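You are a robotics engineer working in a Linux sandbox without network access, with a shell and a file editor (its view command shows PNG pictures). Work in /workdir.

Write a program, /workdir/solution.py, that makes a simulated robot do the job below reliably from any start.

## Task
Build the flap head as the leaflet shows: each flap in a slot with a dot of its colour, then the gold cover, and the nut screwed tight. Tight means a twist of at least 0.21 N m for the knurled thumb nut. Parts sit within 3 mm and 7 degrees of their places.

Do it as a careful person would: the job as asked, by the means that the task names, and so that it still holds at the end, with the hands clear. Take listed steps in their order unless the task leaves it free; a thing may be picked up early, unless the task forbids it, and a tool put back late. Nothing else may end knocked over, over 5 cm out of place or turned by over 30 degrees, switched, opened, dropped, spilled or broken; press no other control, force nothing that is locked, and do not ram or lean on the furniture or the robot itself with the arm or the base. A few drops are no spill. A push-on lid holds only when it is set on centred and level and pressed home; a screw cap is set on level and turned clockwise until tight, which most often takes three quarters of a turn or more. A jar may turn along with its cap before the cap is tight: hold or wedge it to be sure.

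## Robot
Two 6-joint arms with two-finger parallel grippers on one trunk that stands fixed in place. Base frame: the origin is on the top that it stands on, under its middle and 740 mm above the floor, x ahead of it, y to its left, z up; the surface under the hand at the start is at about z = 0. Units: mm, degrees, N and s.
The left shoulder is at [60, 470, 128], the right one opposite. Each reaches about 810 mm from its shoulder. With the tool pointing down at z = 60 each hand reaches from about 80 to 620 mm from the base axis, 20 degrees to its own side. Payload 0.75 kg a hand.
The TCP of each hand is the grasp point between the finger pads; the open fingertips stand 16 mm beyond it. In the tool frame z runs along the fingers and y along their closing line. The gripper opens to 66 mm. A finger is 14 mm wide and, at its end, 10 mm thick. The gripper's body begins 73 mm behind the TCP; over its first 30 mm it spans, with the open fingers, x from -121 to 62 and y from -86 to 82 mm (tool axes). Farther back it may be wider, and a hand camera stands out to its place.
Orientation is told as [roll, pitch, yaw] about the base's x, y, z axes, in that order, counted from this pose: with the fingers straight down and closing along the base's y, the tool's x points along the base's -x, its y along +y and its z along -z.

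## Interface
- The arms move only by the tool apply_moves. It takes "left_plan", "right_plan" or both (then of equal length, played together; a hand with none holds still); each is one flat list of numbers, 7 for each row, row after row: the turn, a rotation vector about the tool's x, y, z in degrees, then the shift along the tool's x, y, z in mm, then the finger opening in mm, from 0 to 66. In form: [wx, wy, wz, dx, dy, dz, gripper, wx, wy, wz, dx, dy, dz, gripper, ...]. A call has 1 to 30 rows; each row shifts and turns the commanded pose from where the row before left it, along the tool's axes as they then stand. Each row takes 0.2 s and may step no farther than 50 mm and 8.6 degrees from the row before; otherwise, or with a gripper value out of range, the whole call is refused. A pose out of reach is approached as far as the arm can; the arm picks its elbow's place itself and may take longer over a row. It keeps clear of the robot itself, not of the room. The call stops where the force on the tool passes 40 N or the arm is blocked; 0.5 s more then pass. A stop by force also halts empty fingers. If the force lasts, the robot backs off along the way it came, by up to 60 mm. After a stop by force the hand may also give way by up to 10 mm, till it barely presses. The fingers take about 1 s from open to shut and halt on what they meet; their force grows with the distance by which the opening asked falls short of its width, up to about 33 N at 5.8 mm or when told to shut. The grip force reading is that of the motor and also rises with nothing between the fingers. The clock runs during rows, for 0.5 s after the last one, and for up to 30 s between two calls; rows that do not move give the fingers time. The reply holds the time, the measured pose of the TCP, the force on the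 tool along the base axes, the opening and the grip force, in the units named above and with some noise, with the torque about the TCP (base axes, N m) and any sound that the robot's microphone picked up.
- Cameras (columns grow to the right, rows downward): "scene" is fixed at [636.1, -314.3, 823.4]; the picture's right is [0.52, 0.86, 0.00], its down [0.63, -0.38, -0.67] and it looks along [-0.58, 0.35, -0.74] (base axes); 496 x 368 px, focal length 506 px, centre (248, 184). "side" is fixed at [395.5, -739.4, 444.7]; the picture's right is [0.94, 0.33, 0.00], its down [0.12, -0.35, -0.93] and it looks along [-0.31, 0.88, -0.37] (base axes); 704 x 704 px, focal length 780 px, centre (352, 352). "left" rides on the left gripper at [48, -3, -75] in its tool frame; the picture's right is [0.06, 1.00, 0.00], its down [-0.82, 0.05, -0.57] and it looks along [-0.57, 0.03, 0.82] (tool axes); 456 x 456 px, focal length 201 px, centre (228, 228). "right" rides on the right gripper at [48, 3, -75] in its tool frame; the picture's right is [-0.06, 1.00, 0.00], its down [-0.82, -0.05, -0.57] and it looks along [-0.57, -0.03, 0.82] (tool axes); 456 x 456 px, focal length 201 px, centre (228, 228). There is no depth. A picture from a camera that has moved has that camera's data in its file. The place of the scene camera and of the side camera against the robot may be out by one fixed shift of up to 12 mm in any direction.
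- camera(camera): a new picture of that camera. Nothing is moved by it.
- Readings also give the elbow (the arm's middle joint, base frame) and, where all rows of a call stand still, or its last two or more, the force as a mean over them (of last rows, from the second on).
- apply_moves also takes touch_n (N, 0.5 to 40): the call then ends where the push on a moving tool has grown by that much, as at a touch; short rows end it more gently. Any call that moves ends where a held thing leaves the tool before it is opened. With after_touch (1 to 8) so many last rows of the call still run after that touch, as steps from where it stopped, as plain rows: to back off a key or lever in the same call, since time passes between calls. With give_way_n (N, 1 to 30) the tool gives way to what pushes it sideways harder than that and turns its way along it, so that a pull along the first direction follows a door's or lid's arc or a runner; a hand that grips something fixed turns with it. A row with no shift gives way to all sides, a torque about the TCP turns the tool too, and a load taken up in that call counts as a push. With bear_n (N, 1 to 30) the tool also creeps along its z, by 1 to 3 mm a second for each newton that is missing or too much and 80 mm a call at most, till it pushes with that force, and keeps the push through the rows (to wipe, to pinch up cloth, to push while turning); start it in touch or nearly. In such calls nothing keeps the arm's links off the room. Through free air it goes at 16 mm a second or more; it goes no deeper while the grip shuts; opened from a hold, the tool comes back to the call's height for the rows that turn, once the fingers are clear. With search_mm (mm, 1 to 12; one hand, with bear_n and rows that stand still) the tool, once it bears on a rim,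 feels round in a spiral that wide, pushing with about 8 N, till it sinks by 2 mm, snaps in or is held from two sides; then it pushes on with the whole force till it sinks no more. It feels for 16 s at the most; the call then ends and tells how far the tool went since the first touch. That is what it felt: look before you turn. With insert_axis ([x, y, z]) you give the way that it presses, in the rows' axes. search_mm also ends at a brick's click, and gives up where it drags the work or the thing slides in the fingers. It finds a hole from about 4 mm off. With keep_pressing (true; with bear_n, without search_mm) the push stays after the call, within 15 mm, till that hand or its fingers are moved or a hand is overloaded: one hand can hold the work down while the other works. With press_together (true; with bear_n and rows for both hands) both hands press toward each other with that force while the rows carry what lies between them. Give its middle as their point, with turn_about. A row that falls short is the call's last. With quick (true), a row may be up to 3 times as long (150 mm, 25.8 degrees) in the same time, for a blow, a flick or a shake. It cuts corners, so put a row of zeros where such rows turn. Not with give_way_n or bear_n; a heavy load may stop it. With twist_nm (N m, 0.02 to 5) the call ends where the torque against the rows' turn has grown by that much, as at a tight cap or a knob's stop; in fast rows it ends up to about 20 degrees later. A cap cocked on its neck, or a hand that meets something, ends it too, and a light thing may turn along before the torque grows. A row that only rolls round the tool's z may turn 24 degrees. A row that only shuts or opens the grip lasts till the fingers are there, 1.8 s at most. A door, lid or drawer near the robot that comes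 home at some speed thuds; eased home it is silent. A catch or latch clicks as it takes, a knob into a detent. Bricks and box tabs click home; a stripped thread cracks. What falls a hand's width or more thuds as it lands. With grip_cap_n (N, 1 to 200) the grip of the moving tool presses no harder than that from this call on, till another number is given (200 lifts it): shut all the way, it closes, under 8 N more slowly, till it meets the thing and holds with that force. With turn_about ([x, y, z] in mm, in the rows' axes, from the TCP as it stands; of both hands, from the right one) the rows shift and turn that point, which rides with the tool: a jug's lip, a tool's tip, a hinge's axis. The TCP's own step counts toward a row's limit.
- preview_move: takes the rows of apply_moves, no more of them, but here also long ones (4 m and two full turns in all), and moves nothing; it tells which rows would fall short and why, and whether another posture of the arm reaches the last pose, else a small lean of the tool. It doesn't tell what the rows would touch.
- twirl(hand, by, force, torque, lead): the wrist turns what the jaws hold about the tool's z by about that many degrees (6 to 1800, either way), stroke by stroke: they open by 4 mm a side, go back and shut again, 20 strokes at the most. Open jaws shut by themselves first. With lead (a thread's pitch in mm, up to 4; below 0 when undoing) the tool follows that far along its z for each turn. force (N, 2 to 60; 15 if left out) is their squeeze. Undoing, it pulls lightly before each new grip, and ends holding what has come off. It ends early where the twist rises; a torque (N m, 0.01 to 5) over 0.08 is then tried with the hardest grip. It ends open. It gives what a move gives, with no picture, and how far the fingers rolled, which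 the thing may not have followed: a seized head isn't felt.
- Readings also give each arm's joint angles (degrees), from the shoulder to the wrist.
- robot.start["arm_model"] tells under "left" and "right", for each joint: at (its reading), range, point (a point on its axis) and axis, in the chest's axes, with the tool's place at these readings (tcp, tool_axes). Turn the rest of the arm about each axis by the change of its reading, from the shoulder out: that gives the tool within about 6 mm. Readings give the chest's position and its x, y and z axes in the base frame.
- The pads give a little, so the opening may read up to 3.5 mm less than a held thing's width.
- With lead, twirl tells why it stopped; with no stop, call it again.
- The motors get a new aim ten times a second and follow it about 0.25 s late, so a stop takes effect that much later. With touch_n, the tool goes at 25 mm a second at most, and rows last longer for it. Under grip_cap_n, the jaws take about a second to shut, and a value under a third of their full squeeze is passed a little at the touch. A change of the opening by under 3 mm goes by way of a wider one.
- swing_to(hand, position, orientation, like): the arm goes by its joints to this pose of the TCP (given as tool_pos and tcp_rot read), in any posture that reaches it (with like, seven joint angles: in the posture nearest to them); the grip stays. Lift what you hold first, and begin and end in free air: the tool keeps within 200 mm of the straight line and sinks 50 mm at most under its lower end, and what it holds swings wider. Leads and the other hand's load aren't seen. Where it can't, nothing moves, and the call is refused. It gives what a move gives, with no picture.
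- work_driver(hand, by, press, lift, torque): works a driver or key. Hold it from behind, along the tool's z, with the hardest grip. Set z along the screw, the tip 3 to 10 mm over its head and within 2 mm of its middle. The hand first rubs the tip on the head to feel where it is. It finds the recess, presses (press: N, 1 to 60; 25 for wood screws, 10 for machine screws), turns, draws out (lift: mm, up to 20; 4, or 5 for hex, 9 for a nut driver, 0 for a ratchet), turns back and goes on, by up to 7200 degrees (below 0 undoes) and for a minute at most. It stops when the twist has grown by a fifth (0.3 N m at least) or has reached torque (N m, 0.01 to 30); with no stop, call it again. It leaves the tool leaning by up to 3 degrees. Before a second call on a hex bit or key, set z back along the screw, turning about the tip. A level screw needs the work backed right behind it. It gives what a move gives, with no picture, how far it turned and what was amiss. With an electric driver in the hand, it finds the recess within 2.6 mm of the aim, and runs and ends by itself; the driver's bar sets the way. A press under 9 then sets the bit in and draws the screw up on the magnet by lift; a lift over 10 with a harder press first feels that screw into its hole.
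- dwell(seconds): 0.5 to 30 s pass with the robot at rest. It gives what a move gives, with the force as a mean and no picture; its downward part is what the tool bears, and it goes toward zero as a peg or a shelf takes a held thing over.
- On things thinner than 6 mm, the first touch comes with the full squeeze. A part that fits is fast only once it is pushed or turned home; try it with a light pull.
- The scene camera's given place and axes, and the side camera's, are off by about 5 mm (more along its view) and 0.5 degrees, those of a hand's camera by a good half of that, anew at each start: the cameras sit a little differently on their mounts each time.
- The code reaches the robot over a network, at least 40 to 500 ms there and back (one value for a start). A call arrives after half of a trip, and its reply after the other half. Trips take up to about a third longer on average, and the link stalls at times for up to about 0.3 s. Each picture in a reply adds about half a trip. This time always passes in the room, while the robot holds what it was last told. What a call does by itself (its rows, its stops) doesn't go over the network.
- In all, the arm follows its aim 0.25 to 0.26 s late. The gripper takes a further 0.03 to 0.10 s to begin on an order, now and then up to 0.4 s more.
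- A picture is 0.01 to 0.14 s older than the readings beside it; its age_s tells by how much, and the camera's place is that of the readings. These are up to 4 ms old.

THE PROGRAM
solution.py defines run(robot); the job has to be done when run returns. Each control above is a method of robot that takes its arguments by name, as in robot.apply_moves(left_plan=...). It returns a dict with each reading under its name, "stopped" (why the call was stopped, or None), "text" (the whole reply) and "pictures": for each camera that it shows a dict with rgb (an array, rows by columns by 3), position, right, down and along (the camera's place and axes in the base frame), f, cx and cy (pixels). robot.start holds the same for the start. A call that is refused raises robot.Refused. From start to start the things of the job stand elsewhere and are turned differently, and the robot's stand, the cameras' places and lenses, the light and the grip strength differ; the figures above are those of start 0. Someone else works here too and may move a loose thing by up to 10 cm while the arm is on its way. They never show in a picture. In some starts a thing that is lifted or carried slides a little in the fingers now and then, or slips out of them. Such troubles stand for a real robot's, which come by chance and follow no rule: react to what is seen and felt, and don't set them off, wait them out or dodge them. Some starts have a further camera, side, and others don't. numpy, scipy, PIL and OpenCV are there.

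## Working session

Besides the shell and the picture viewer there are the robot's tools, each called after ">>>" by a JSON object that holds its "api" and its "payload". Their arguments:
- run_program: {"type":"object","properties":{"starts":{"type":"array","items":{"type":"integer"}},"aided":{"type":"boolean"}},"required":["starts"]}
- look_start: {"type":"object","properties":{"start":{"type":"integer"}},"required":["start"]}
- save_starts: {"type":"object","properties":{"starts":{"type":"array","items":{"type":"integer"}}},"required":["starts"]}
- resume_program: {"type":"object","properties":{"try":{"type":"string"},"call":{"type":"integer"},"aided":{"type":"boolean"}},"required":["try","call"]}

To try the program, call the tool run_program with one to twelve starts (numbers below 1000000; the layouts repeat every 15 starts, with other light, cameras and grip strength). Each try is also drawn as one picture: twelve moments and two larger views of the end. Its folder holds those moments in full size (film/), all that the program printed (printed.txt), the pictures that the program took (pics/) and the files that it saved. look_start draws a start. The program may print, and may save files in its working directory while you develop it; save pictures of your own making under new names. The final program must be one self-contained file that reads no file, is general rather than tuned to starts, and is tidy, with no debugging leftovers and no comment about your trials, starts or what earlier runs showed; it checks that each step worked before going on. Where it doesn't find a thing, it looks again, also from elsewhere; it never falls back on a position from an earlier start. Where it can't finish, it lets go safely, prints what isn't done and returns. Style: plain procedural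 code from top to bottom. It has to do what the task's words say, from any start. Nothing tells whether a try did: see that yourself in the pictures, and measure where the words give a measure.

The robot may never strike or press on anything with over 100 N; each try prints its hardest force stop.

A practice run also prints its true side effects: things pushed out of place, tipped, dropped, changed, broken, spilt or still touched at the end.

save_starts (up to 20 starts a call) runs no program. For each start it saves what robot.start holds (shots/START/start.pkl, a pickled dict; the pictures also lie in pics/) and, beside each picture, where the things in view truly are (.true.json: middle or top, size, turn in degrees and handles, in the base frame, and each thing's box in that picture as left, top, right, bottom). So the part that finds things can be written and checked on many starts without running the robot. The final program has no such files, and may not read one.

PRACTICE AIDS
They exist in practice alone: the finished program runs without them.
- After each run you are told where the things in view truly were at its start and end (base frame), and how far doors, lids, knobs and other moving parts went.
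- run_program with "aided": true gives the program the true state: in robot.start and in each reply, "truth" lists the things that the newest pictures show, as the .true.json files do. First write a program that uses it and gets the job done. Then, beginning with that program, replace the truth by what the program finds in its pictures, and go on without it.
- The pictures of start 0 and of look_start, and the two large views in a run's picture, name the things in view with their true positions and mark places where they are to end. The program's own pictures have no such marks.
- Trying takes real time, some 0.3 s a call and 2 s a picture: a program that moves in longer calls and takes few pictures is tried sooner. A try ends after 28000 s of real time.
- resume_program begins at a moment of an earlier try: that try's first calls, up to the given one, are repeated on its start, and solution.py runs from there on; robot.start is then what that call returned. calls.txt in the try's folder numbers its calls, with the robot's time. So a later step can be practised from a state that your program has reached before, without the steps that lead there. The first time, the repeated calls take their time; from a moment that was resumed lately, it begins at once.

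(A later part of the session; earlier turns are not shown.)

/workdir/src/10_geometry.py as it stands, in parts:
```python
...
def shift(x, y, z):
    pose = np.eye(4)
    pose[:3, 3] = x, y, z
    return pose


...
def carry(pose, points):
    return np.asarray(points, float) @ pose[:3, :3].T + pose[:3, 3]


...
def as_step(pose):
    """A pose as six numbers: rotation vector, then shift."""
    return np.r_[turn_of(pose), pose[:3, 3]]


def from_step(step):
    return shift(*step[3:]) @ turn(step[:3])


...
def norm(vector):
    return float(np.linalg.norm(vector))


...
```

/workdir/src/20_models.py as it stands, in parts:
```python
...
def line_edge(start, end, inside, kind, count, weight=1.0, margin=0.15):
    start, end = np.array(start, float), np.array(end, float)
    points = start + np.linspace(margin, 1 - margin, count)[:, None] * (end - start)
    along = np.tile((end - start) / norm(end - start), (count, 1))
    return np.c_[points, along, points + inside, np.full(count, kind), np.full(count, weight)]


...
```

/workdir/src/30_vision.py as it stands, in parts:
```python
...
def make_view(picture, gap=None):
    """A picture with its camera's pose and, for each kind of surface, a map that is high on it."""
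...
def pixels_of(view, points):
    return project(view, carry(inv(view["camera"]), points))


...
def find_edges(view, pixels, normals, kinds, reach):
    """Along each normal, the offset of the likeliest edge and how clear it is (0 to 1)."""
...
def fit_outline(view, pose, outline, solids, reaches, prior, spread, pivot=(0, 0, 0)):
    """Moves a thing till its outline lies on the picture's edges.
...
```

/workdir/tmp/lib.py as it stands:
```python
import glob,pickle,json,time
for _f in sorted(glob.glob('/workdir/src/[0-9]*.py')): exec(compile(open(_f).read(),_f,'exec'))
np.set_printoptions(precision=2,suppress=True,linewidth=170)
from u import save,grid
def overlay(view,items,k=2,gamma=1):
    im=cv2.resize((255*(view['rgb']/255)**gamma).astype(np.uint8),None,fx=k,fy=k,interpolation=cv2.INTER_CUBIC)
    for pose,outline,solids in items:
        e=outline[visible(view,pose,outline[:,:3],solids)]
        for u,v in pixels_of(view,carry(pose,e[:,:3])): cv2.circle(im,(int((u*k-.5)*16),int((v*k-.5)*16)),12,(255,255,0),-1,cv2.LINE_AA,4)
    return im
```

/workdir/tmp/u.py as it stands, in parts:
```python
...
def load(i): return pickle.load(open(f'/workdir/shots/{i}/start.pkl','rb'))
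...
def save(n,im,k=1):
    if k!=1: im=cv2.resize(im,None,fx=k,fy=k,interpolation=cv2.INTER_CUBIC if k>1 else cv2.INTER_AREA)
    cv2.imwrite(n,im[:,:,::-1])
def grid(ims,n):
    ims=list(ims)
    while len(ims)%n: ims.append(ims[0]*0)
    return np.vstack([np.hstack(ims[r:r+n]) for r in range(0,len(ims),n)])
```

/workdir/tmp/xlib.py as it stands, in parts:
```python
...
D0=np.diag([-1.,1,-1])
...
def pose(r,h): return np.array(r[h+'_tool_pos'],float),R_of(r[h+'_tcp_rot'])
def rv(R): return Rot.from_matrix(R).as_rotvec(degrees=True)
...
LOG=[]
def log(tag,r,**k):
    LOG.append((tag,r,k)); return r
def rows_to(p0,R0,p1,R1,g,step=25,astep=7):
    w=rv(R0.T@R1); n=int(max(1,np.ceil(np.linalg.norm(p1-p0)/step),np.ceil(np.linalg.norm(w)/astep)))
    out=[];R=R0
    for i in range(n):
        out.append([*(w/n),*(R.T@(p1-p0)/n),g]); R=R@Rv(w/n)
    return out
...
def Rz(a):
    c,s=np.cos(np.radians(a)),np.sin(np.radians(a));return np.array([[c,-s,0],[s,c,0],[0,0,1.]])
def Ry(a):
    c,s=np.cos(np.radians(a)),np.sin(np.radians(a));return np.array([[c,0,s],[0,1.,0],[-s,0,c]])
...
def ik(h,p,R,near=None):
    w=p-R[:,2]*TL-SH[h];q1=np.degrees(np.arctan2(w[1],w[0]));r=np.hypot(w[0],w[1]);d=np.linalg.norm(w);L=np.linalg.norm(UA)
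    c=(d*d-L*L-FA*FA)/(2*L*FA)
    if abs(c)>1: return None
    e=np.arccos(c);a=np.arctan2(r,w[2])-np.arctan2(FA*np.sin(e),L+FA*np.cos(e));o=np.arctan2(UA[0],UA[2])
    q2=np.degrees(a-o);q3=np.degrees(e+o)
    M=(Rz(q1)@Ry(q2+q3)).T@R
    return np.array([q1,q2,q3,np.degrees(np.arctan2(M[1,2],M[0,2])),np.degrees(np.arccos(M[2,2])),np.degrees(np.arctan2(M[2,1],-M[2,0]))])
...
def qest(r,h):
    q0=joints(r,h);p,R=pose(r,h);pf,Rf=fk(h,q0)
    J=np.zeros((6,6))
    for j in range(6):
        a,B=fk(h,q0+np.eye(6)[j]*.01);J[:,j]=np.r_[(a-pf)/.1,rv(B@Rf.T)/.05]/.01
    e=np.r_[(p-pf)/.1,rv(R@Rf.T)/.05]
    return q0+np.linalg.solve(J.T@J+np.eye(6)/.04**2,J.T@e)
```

View /workdir/tmp/z.png

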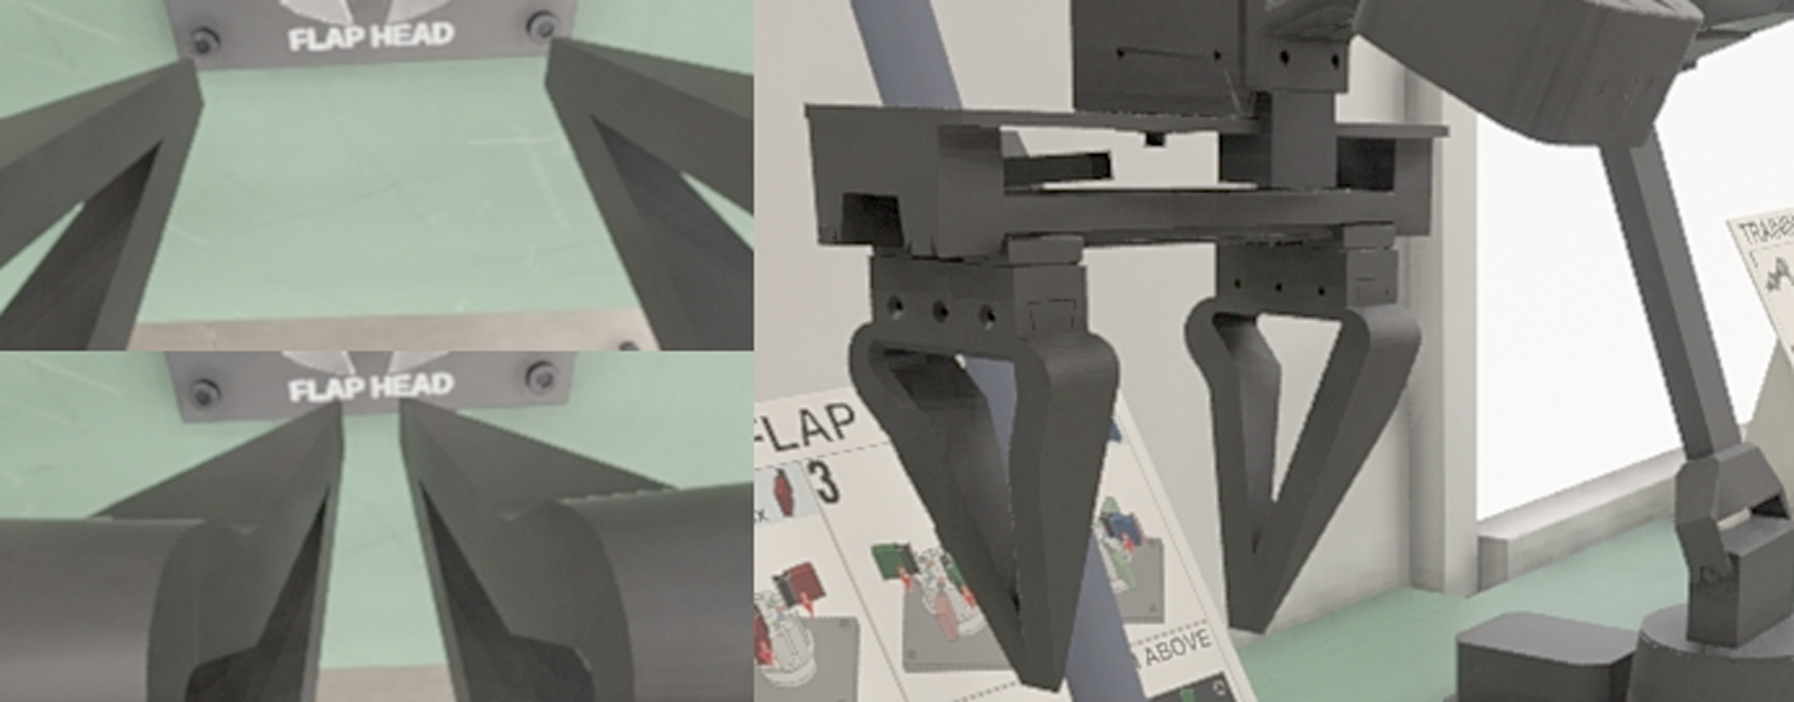

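```bash
cd /workdir/tmp && cat > f2.py <<'E'
from lib import *
import u,xlib
from scipy.optimize import least_squares
def tool(r,h):
    p,R=xlib.pose(r,h);T=np.eye(4);T[:3,:3]=R;T[:3,3]=p;return T
def fingers(g,gap):
    xa,xo,y0,zt,kx,ky,t0,ko=g;E=[]
    for s in (1,-1):
        y=gap/2+y0
        E+=[line_edge((xo+xa,s*y,zt),(xo-xa,s*y,zt),(0,s,0),DARK,8,margin=.25),
            line_edge((xo-xa,s*y,zt),(xo-xa-kx*45,s*(y+ky*45),zt-45),(0,s,0),DARK,20,margin=.06),
            line_edge((xo+xa,s*(y+t0),zt),(xo+xa+kx*20,s*(y+t0+ko*20),zt-20),(0,0,-1),DARK,16,margin=.1)]
    return np.vstack(E)
V=[]
for i in range(15):
    s=u.load(i)
    for h in('left','right'):
        v=make_view(s['pictures'][h]);V.append([v,tool(s,h),66.,len(V),h])
L=pickle.load(open('../runs/003_start0/log.pkl','rb'))
for i,(t,r,k) in enumerate(L):
    if t=='cam' and 'right' in r['pictures'] and 1<L[i-1][1]['right_finger_gap']<20: V.append([make_view(r['pictures']['right']),tool(L[i-1][1],'right'),L[i-1][1]['right_finger_gap'],1,'right'])
for h in('left','right'):
    M=[inv(T)@v['camera'] for v,T,_,_,hh in V if hh==h];print(h,np.mean(M,0),np.std(M,0).max(),{v['f'] for v,*_ in V})
g=np.array([4.5,0,0,16,.3,.02,1.5,.5]);X=np.zeros((30,6))
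for it in range(6):
    O=[]
    for v,T,gap,k,h in V:
        E=fingers(g,gap);P=T@from_step(X[k])
        if it<3:
            best=max((fit_outline(v,P@shift(*d),E,[],[12,8,5,3,2] if it==0 else [4,3,2],T,[.3,.3,.3,3,3,3],(48,0,-75)) for d in ([(0,0,0),(2,0,0),(-2,0,0),(0,2,0),(0,-2,0)] if it==0 else [(0,0,0)])),key=lambda a:a[1]);P=best[0]
            if gap>60: X[k]=as_step(inv(T)@P)
        px=pixels_of(v,carry(P,E[:,:3]));n=(pixels_of(v,carry(P,E[:,:3]+.1*E[:,3:6]))-px)[:,::-1]*[1,-1];n/=np.linalg.norm(n,axis=1)[:,None]
        n*=np.where(((px-pixels_of(v,carry(P,E[:,6:9])))*n).sum(1)<0,-1,1)[:,None]
        o,c=find_edges(v,px,n,E[:,9].astype(int),4 if it<3 else 2);O.append((px+o[:,None]*n,n,c))
    def f(x):
        g=x[:8];X=x[8:].reshape(30,6);r=[]
        for (v,T,gap,k,h),(m,n,c) in zip(V,O): r.append(((pixels_of(v,carry(T@from_step(X[k]),fingers(g,gap)[:,:3]))-m)*n).sum(1)*c/.3)
        cam=np.array([carry(inv(from_step(x)),[48,0,-75])-[48,0,-75] for x in X])
        return np.r_[np.concatenate(r),(X[:,:3]/.3).ravel(),(cam/2).ravel()]
    import scipy.sparse as sp
    nE=len(E);S=sp.lil_matrix((nE*len(V)+180,188));S[:nE*len(V),:8]=1
    for a,vv in enumerate(V): S[a*nE:(a+1)*nE,8+6*vv[3]:14+6*vv[3]]=1
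    for k in range(30): S[nE*len(V)+3*k:nE*len(V)+3*k+3,8+6*k:14+6*k]=1;S[nE*len(V)+90+3*k:nE*len(V)+93+3*k,8+6*k:14+6*k]=1
    s=least_squares(f,np.r_[g,X.ravel()],jac_sparsity=S,loss='soft_l1',max_nfev=15,x_scale='jac');g=s.x[:8];X=s.x[8:].reshape(30,6)
    print(g.round(3).tolist(),np.median(abs(s.fun[:-180]))*.3)
print(X.std(0),X.mean(0));print(X[:8])
save('z.png',grid([overlay(v,[(T@from_step(X[k]),fingers(g,gap),[])],2,.6)[320:700,140:780] for v,T,gap,k,h in (V[0],V[1],V[15],V[-1])],2))
E
time python3 f2.py
```

```text
left [[  0.06  -0.82  -0.57  47.86]
 [  1.     0.05   0.03  -2.69]
 [ -0.    -0.58   0.82 -75.51]
 [  0.     0.     0.     1.  ]] 0.6741155268631196 {201.3}
right [[ -0.06  -0.82  -0.57  47.82]
 [  1.    -0.05  -0.03   2.84]
 [ -0.    -0.58   0.82 -74.1 ]
 [  0.     0.     0.     1.  ]] 0.48154890479493023 {201.3}
[4.607, 0.941, 0.146, 16.244, 0.267, 0.057, 6.142, 0.018] 0.0729811137689519
[4.542, 2.238, 0.389, 16.901, 0.303, 0.073, 5.318, 0.074] 0.0591065871177541
[4.68, 2.189, 0.508, 17.18, 0.29, 0.067, 4.115, 0.147] 0.058127131704927386
[4.689, 2.168, 0.521, 17.215, 0.288, 0.066, 4.033, 0.156] 0.05843588185344392
[4.681, 2.162, 0.517, 17.208, 0.289, 0.066, 4.098, 0.153] 0.057711602756181535
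[4.686, 2.158, 0.522, 17.215, 0.288, 0.066, 4.072, 0.155] 0.05898508551484558
[0.19 0.29 0.24 3.19 1.61 4.13] [0.02 0.33 0.01 0.73 0.5  0.27]
[[ 0.27  0.08  0.2  -3.6   0.86  3.97]
 [-0.02 -0.01 -0.27  1.44  3.04  0.7 ]
 [ 0.06  0.42  0.25  3.07 -1.58 -5.95]
 [-0.03  0.16 -0.35 -3.55 -0.13  9.9 ]
 [ 0.03  0.72  0.18  3.58 -1.97 -3.6 ]
 [-0.06  0.85 -0.09  6.85  2.24 -5.59]
 [-0.04  0.31  0.33 -0.87 -0.37  1.67]
 [-0.14  0.12 -0.18 -1.48  0.96  2.66]]
real	0m40.974s
user	0m40.572s
sys	0m0.431s
```

View /workdir/tmp/z.png

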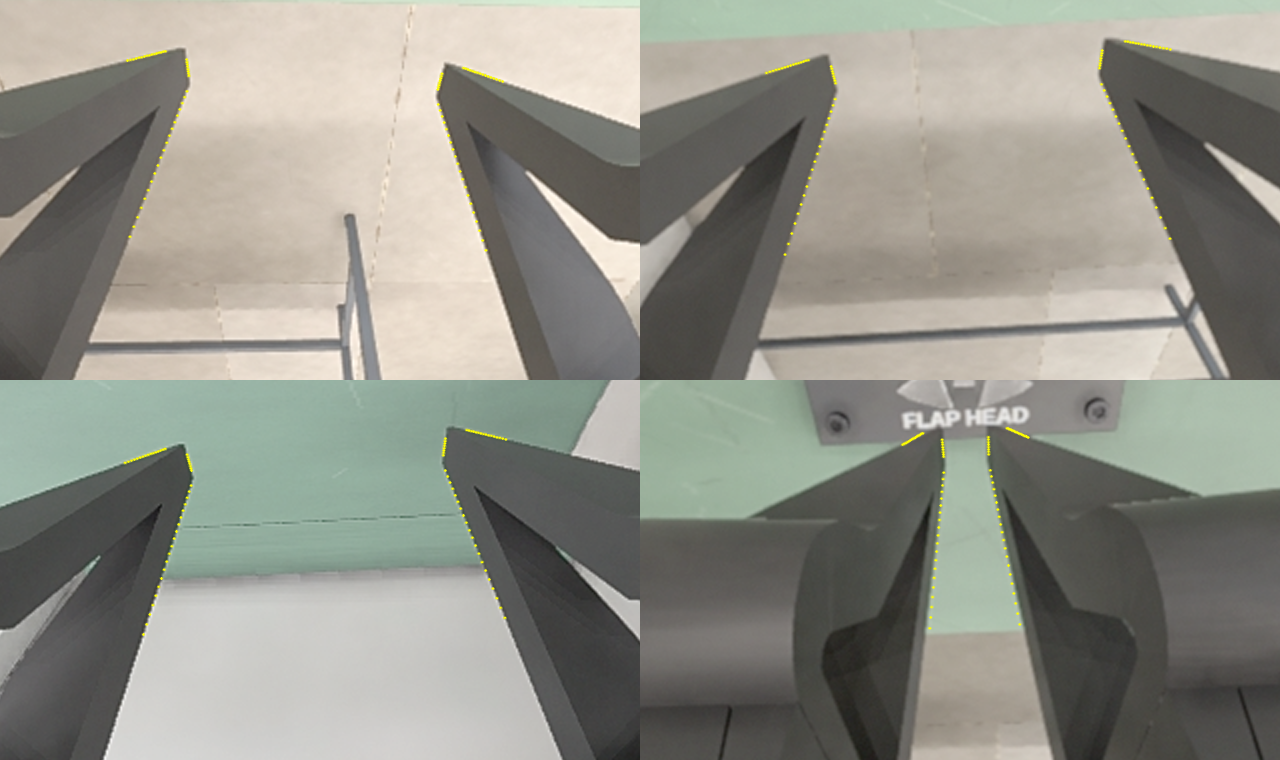

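```bash
cd /workdir && cat tmp/xlib.py > solution.py; cat >> solution.py <<'E'
def run(robot):
    h='right';C=list(pose(robot.start,h))
    def go(p,R,tag,g=66,extra=0,step=25,**k):
        rows=rows_to(*C,np.array(p,float),R,g,step)+[[0]*6+[g]]*extra;C[:]=np.array(p,float),R
        for i in range(0,len(rows),30):
            r=robot.apply_moves(**{h+'_plan':[float(x) for row in rows[i:i+30] for x in row]},**k)
        log(tag,r);print(tag,r['clock'],pose(r,h)[0]-C[0],ik(h,*C)-qest(r,h),r[h+'_ft_force'],r['stopped'] or '')
        return r
    R=Rz(40)@D0;P=np.array([190,50,140.])
    go(P,R,'go',extra=2)
    for i in range(8): go(P+[0,0,.01*(i+1)],R,'tiny')
    for i in range(10): go(P+[0,0,-20*((i+1)%2)],R,'updown')
    for i in range(6): go(P+[0,0,-20*((i+1)%2)],R,'slowupdown',step=2)
    for th in (160,200,240):
        for hub in ((150,20),(100,65),(105,40),(110,0)):
            out=[]
            for lean in range(0,45,5):
                p=np.array([hub[0]+48*np.cos(np.radians(th)),hub[1]+48*np.sin(np.radians(th)),75]);Rt=Rz(th)@Ry(-lean)@D0
                a=(np.array([260,0,250.]),Rz(100)@D0);b=(np.array([260,0,250.]),Rt);c=(p+[0,0,60],Rt)
                rows=[]
                for u,v in ((C,a),(a,b),(b,c),(c,(p,Rt))): rows+=[*rv(u[1].T@v[1]),*(u[1].T@(v[0]-u[0])),20]
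                t=robot.preview_move(right_plan=[float(x) for x in rows])['text']
                out.append((lean,'ok' if 'every' in t else t[28:200]))
                if 'every' in t: break
            print(th,hub,out[-2:])
    go([250,-100,140],Rz(90)@D0,'go');go([250,-100,45],Rz(90)@D0,'go',g=0,extra=4)
    for i in range(14): go([250,-100,42-3*i],Rz(90)@D0,'down',g=0)
    go([250,-100,45],Rz(90)@D0,'up',g=0,extra=2)
    r=go([250,-100,-15],Rz(90)@D0,'touch',g=0,step=4,touch_n=4);print(r['text'][:300])
    go([250,-100,-15],Rz(90)@D0,'after',g=0)
    go([250,-100,65],Rz(90)@D0,'up80',g=0,extra=2)
    pickle.dump(LOG,open('log.pkl','wb'))
E
```

```text
(no output)
```

>>> {"api": "run_program", "payload": {"starts": [0]}}

```text
start 0: the program ran to its end; ended at 58 s after 73 calls; force stops 0; side effects: none; picture: runs/006_start0/film.png
truly, at the start (base frame, mm): red abrasive flap middle [70.0, -176.0, 26.0], turned -175.0 degrees; green abrasive flap middle [137.0, -217.0, 26.0], turned -175.0 degrees; blue abrasive flap middle [6.0, -181.0, 26.0], turned -175.0 degrees; red abrasive flap middle [130.0, -125.0, 26.0], turned -175.0 degrees; green abrasive flap middle [66.0, -130.0, 26.0], turned -175.0 degrees; blue abrasive flap middle [73.0, -222.0, 26.0], turned -175.0 degrees; red abrasive flap middle [10.0, -227.0, 26.0], turned -175.0 degrees; green abrasive flap middle [2.0, -135.0, 26.0], turned -175.0 degrees; blue abrasive flap middle [134.0, -171.0, 26.0], turned -175.0 degrees; gold cover disc middle [174.0, 181.0, 5.0], turned 63.0 degrees; knurled thumb nut middle [56.0, 106.0, 8.0], turned 79.0 degrees; sample clevis pin middle [155.0, 630.0, 38.0], turned 110.0 degrees; black pin block middle [155.0, 630.0, 9.0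], turned 86.0 degrees; cream flap holder middle [70.0, -176.0, 8.0], turned 95.0 degrees
truly, at the end (base frame, mm): red abrasive flap middle [70.0, -176.0, 26.0], turned -175.0 degrees; green abrasive flap middle [137.0, -217.0, 26.0], turned -175.0 degrees; blue abrasive flap middle [6.0, -181.0, 26.0], turned -175.0 degrees; red abrasive flap middle [130.0, -125.0, 26.0], turned -175.0 degrees; green abrasive flap middle [66.0, -130.0, 26.0], turned -175.0 degrees; blue abrasive flap middle [73.0, -222.0, 26.0], turned -175.0 degrees; red abrasive flap middle [10.0, -227.0, 26.0], turned -175.0 degrees; green abrasive flap middle [2.0, -135.0, 26.0], turned -175.0 degrees; blue abrasive flap middle [134.0, -171.0, 26.0], turned -175.0 degrees; gold cover disc middle [174.0, 181.0, 5.0], turned 63.0 degrees; knurled thumb nut middle [56.0, 106.0, 8.0], turned 79.0 degrees; cream flap holder middle [70.0, -176.0, 8.0], turned 95.0 degrees; sample clevis pin middle [155.0, 630.0, 38.0], turned 110.0 degrees; black pin block middle [155.0, 630.0, 9.0], turned 86.0 degrees; leaflet middle [-196.0, -62.0, 133.0], turned 100.0 degrees
last pose)')]
200 (105, 40) [(35, ' row 2, 3 (row 2: the arm is stretched; short by 2.0 mm and 77.0 degrees; another posture of the arm reaches the last pose)'), (40, ' row 2, 3 (row 2: the arm is stretched; short by 3.0 mm and 78.0 degrees; another posture of the arm reaches the last pose)')]
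200 (110, 0) [(0, 'ok')]
240 (150, 20) [(0, 'ok')]
240 (100, 65) [(0, 'ok')]
240 (105, 40) [(0, 'ok')]
240 (110, 0) [(0, 'ok')]
go 38.4 [ 0.8  1.3 -6. ] [-0.23 -1.2   0.54  0.52 -0.36 -0.47] [4.1, 10.2, 1.0] 
go 40.6 [1.  1.4 3. ] [-0.25  0.16  0.39  0.69 -0.26 -0.32] [1.3, 0.5, 3.8] 
down 41.4 [1.  1.9 3.4] [-0.27  0.16  0.48  0.66 -0.27 -0.33] [0.7, 1.1, 4.0] 
down 42.1 [1.2 1.7 3.3] [-0.25  0.2   0.39  0.69 -0.18 -0.29] [0.1, 0.9, 2.7] 
down 42.9 [0.9 1.2 2.2] [-0.25  0.1   0.35  0.68 -0.23 -0.29] [-0.6, 0.4, 2.9] 
down 43.7 [1.1 1.7 3.4] [-0.26  0.19  0.45  0.7  -0.32 -0.3 ] [1.2, 0.8, 3.0] 
down 44.5 [0.8 1.3 2.8] [-0.26  0.23  0.25  0.69 -0.12 -0.3 ] [0.6, 1.7, 3.5] 
down 45.3 [1.2 1.6 2.9] [-0.24  0.17  0.38  0.7  -0.19 -0.29] [0.4, 1.2, 2.6] 
down 46.1 [1.3 1.8 3. ] [-0.24  0.14  0.45  0.7  -0.26 -0.29] [-0.3, 0.8, 3.0] 
down 46.9 [1.5 1.7 2.7] [-0.2   0.15  0.37  0.69 -0.14 -0.28] [0.2, 1.2, 2.7] 
down 47.7 [1.4 1.8 2.9] [-0.21  0.16  0.39  0.69 -0.16 -0.28] [0.8, 0.7, 3.3] 
down 48.4 [1.5 2.  2.7] [-0.21  0.1   0.45  0.69 -0.16 -0.29] [-0.1, 0.4, 3.3] 
down 49.2 [1.4 1.4 3.7] [-0.19  0.3   0.35  0.7  -0.29 -0.28] [0.2, 0.7, 7.7] 
down 50.0 [1.4 1.4 6.7] [-0.19  0.62  0.51  0.7  -0.77 -0.28] [-1.3, -1.6, 11.0] 
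down 50.8 [1.4 1.4 9.7] [-0.19  0.95  0.65  0.7  -1.24 -0.28] [-1.7, -1.2, 17.8] 
down 51.6 [ 1.4  1.4 12.7] [-0.19  1.3   0.76  0.68 -1.63 -0.28] [-2.2, -4.4, 21.8] 
up 52.9 [ -1.8  -4.9 -11.1] [-0.2  -1.19 -0.56  0.69  0.03 -0.31] [-0.8, -0.1, -5.0] 
touch 55.6 [ 1.7  2.  30.7] [-0.19  3.24  1.7   0.7  -4.55 -0.28] [0.3, 0.7, 2.0] stopped in row 10 (right hand): the force on the tool changed by as much as was asked; the commanded pose now lies on the row's line, as far along as the tool got
clock: 55.6
left_tool_pos: [300.3, 470.2, 324.4]
left_tcp_rot: [0.3, 1.1, 0.2]
left_ft_force: [-0.6, -0.4, -0.5]
left_ft_torque: [-0.01, -0.03, -0.01]
left_finger_gap: 65.9
left_grasp_force: 0.0
left_joint angles: [0.1, -18.9, 0.0, 90.9, -0.3, 109.2, 0.2]
left_elbow: [18.5, 470.3, 432.1]
right_tool_
after 56.4 [ 1.7  2.  30.7] [-0.19  3.24  1.7   0.7  -4.55 -0.28] [0.6, 1.3, 1.3] 
up80 58.1 [ 0.4 -2.2 22.3] [-0.17  1.64  2.17  0.8  -4.44 -0.31] [0.7, 0.5, -4.5]
```

```bash
cd /workdir; head -c 4200 runs/006_start0/printed.txt | sed -E 's/ +/ /g'
```

```text
go 4.6 [ 3.6 -1.2 -3.7] [ 0.26 -0.8 0.73 0.4 -0.77 -0.47] [-3.7, -16.3, -3.4] 
tiny 5.4 [ 3.6 -1.1 -3.71] [ 0.26 -0.8 0.73 0.4 -0.76 -0.47] [-4.0, -16.5, -4.0] 
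tiny 6.2 [ 3.5 -1.1 -3.72] [ 0.25 -0.82 0.76 0.39 -0.78 -0.47] [-0.8, -7.8, -1.2] 
tiny 7.0 [ 3.5 -1. -3.73] [ 0.25 -0.83 0.76 0.39 -0.76 -0.47] [-2.1, -8.0, -0.5] 
tiny 7.8 [ 3.5 -0.9 -3.74] [ 0.24 -0.83 0.77 0.4 -0.75 -0.43] [-1.5, -7.2, -1.0] 
tiny 8.6 [ 3.4 -0.9 -3.85] [ 0.23 -0.84 0.76 0.4 -0.75 -0.44] [-0.8, -7.4, -1.2] 
tiny 9.3 [ 3.4 -0.9 -3.86] [ 0.23 -0.84 0.76 0.4 -0.75 -0.44] [-1.3, -6.3, -0.9] 
tiny 10.1 [ 3.4 -0.8 -3.87] [ 0.23 -0.87 0.82 0.39 -0.77 -0.44] [-1.4, -5.7, -0.4] 
tiny 10.9 [ 3.3 -0.8 -3.98] [ 0.21 -0.88 0.81 0.41 -0.76 -0.45] [-1.4, -6.7, 0.0] 
updown 11.7 [ 3.4 0. -3.5] [ 0.2 -0.94 1.02 0.4 -0.74 -0.46] [1.6, 5.6, 2.2] 
updown 12.5 [ 2.9 -1.8 -8. ] [ 0.2 -0.85 -0.01 0.4 -0.33 -0.45] [-2.5, -12.5, -3.5] 
updown 13.3 [ 3.4 0.2 -3.9] [ 0.2 -0.99 1.03 0.4 -0.7 -0.46] [1.3, 5.8, 2.7] 
updown 14.1 [ 3. -1.7 -8.8] [ 0.2 -0.86 -0.14 0.4 -0.17 -0.45] [-3.3, -11.7, -3.2] 
updown 14.8 [ 3.2 -0.2 -4.6] [ 0.18 -0.97 0.85 0.43 -0.63 -0.43] [1.8, 7.9, 3.2] 
updown 15.6 [ 2.8 -2.2 -10.2] [ 0.2 -0.88 -0.38 0.41 -0.08 -0.45] [-2.9, -11.3, -4.2] 
updown 16.4 [ 3.2 -0.3 -5.9] [ 0.19 -0.94 0.56 0.4 -0.4 -0.37] [2.1, 7.9, 1.1] 
updown 17.2 [ 2.7 -2.3 -12.1] [ 0.18 -0.89 -0.72 0.42 0.17 -0.42] [-1.2, -8.6, -3.8] 
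updown 18.0 [ 3.1 -0.5 -6.7] [ 0.18 -0.96 0.44 0.43 -0.32 -0.37] [3.2, 8.6, 2.6] 
updown 18.8 [ 2.7 -2.6 -11.5] [ 0.19 -0.87 -0.65 0.42 0.04 -0.35] [-1.9, -7.8, -3.5] 
slowupdown 21.4 [ 3.3 0.2 -4. ] [ 0.18 -0.97 0.96 0.42 -0.62 -0.33] [1.5, 6.8, 2.9] 
slowupdown 23.9 [ 2.7 -1.7 -8.4] [ 0.14 -0.87 -0.05 0.51 -0.26 -0.33] [-2.9, -11.5, -3.8] 
slowupdown 26.5 [ 3. 0.1 -4.5] [ 0.13 -0.97 0.88 0.5 -0.6 -0.25] [2.1, 7.1, 3.3] 
slowupdown 29.1 [ 2.6 -1.6 -7.3] [ 0.12 -0.9 0.22 0.52 -0.48 -0.28] [-3.6, -12.7, -4.5] 
slowupdown 31.7 [ 2.8 0.2 -4.8] [ 0.09 -1. 0.87 0.51 -0.58 -0.26] [1.5, 6.8, 3.6] 
slowupdown 34.3 [ 2.5 -1.6 -8.1] [ 0.11 -0.89 0.05 0.52 -0.35 -0.25] [-2.7, -12.6, -3.4] 
160 (150, 20) [(0, 'ok')]
160 (100, 65) [(0, 'ok')]
160 (105, 40) [(0, 'ok')]
160 (110, 0) [(0, 'ok')]
200 (150, 20) [(0, 'ok')]
200 (100, 65) [(35, ' row 2, 3 (row 2: the arm is stretched; short by 2.0 mm and 77.0 degrees; another posture of the arm reaches the last pose)'), (40, ' row 2, 3 (row 2: the arm is stretched; short by 3.0 mm and 78.0 degrees; another posture of the arm reaches the last pose)')]
200 (105, 40) [(35, ' row 2, 3 (row 2: the arm is stretched; short by 2.0 mm and 77.0 degrees; another posture of the arm reaches the last pose)'), (40, ' row 2, 3 (row 2: the arm is stretched; short by 3.0 mm and 78.0 degrees; another posture of the arm reaches the last pose)')]
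200 (110, 0) [(0, 'ok')]
240 (150, 20) [(0, 'ok')]
240 (100, 65) [(0, 'ok')]
240 (105, 40) [(0, 'ok')]
240 (110, 0) [(0, 'ok')]
go 38.4 [ 0.8 1.3 -6. ] [-0.23 -1.2 0.54 0.52 -0.36 -0.47] [4.1, 10.2, 1.0] 
go 40.6 [1. 1.4 3. ] [-0.25 0.16 0.39 0.69 -0.26 -0.32] [1.3, 0.5, 3.8] 
down 41.4 [1. 1.9 3.4] [-0.27 0.16 0.48 0.66 -0.27 -0.33] [0.7, 1.1, 4.0] 
down 42.1 [1.2 1.7 3.3] [-0.25 0.2 0.39 0.69 -0.18 -0.29] [0.1, 0.9, 2.7] 
down 42.9 [0.9 1.2 2.2] [-0.25 0.1 0.35 0.68 -0.23 -0.29] [-0.6, 0.4, 2.9] 
down 43.7 [1.1 1.7 3.4] [-0.26 0.19 0.45 0.7 -0.32 -0.3 ] [1.2, 0.8, 3.0] 
down 44.5 [0.8 1.3 2.8] [-0.26 0.23 0.25 0.69 -0.12 -0.3 ] [0.6, 1.7, 3.5] 
down 45.3 [1.2 1.6 2.9] [-0.24 0.17 0.38 0.7 -0.19 -0.29] [0.4, 1.2, 2.6] 
down 46.1 [1.3 1.8 3. ] [-0.24 0.14 0.45 0.7 -0.26 -0.29] [-0.3, 0.8, 3.0] 
down 46.9 [1.5 1.7 2.7] [-0.2 0.15 0.37 0.69 -0.14 -0.28] [0.2, 1.2, 2.7] 
down 47.7 [1.4 1.8 2.9] [-0.21 0.16 0.39 0.69 -0.16 -0.28] [0.8, 0.7, 3.3] 
down 48.4 [1.5 2. 2.7] [-0.21 0.1 0.45 0.69 -0.16 -0.29] [-0.1, 0.4, 3.3] 
down 49.2 [1.4 1.4 3.7] [-0.19 0.3 0.35 0.7 -0.29 -0.28] [0.2, 0.7, 7.7] 
down 50.0 [1.4 1.4 6.7] [-0.19 0.62 0.51 0.7 -0.77 -0.28] [-1.3, -1.6, 11.0] 
down 50.8 [1.4 1.4 9.7] [-0.19 0.95 0.65 0.7 -1.24 -0.28] [-1.7, -1.2, 17.8] 
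```

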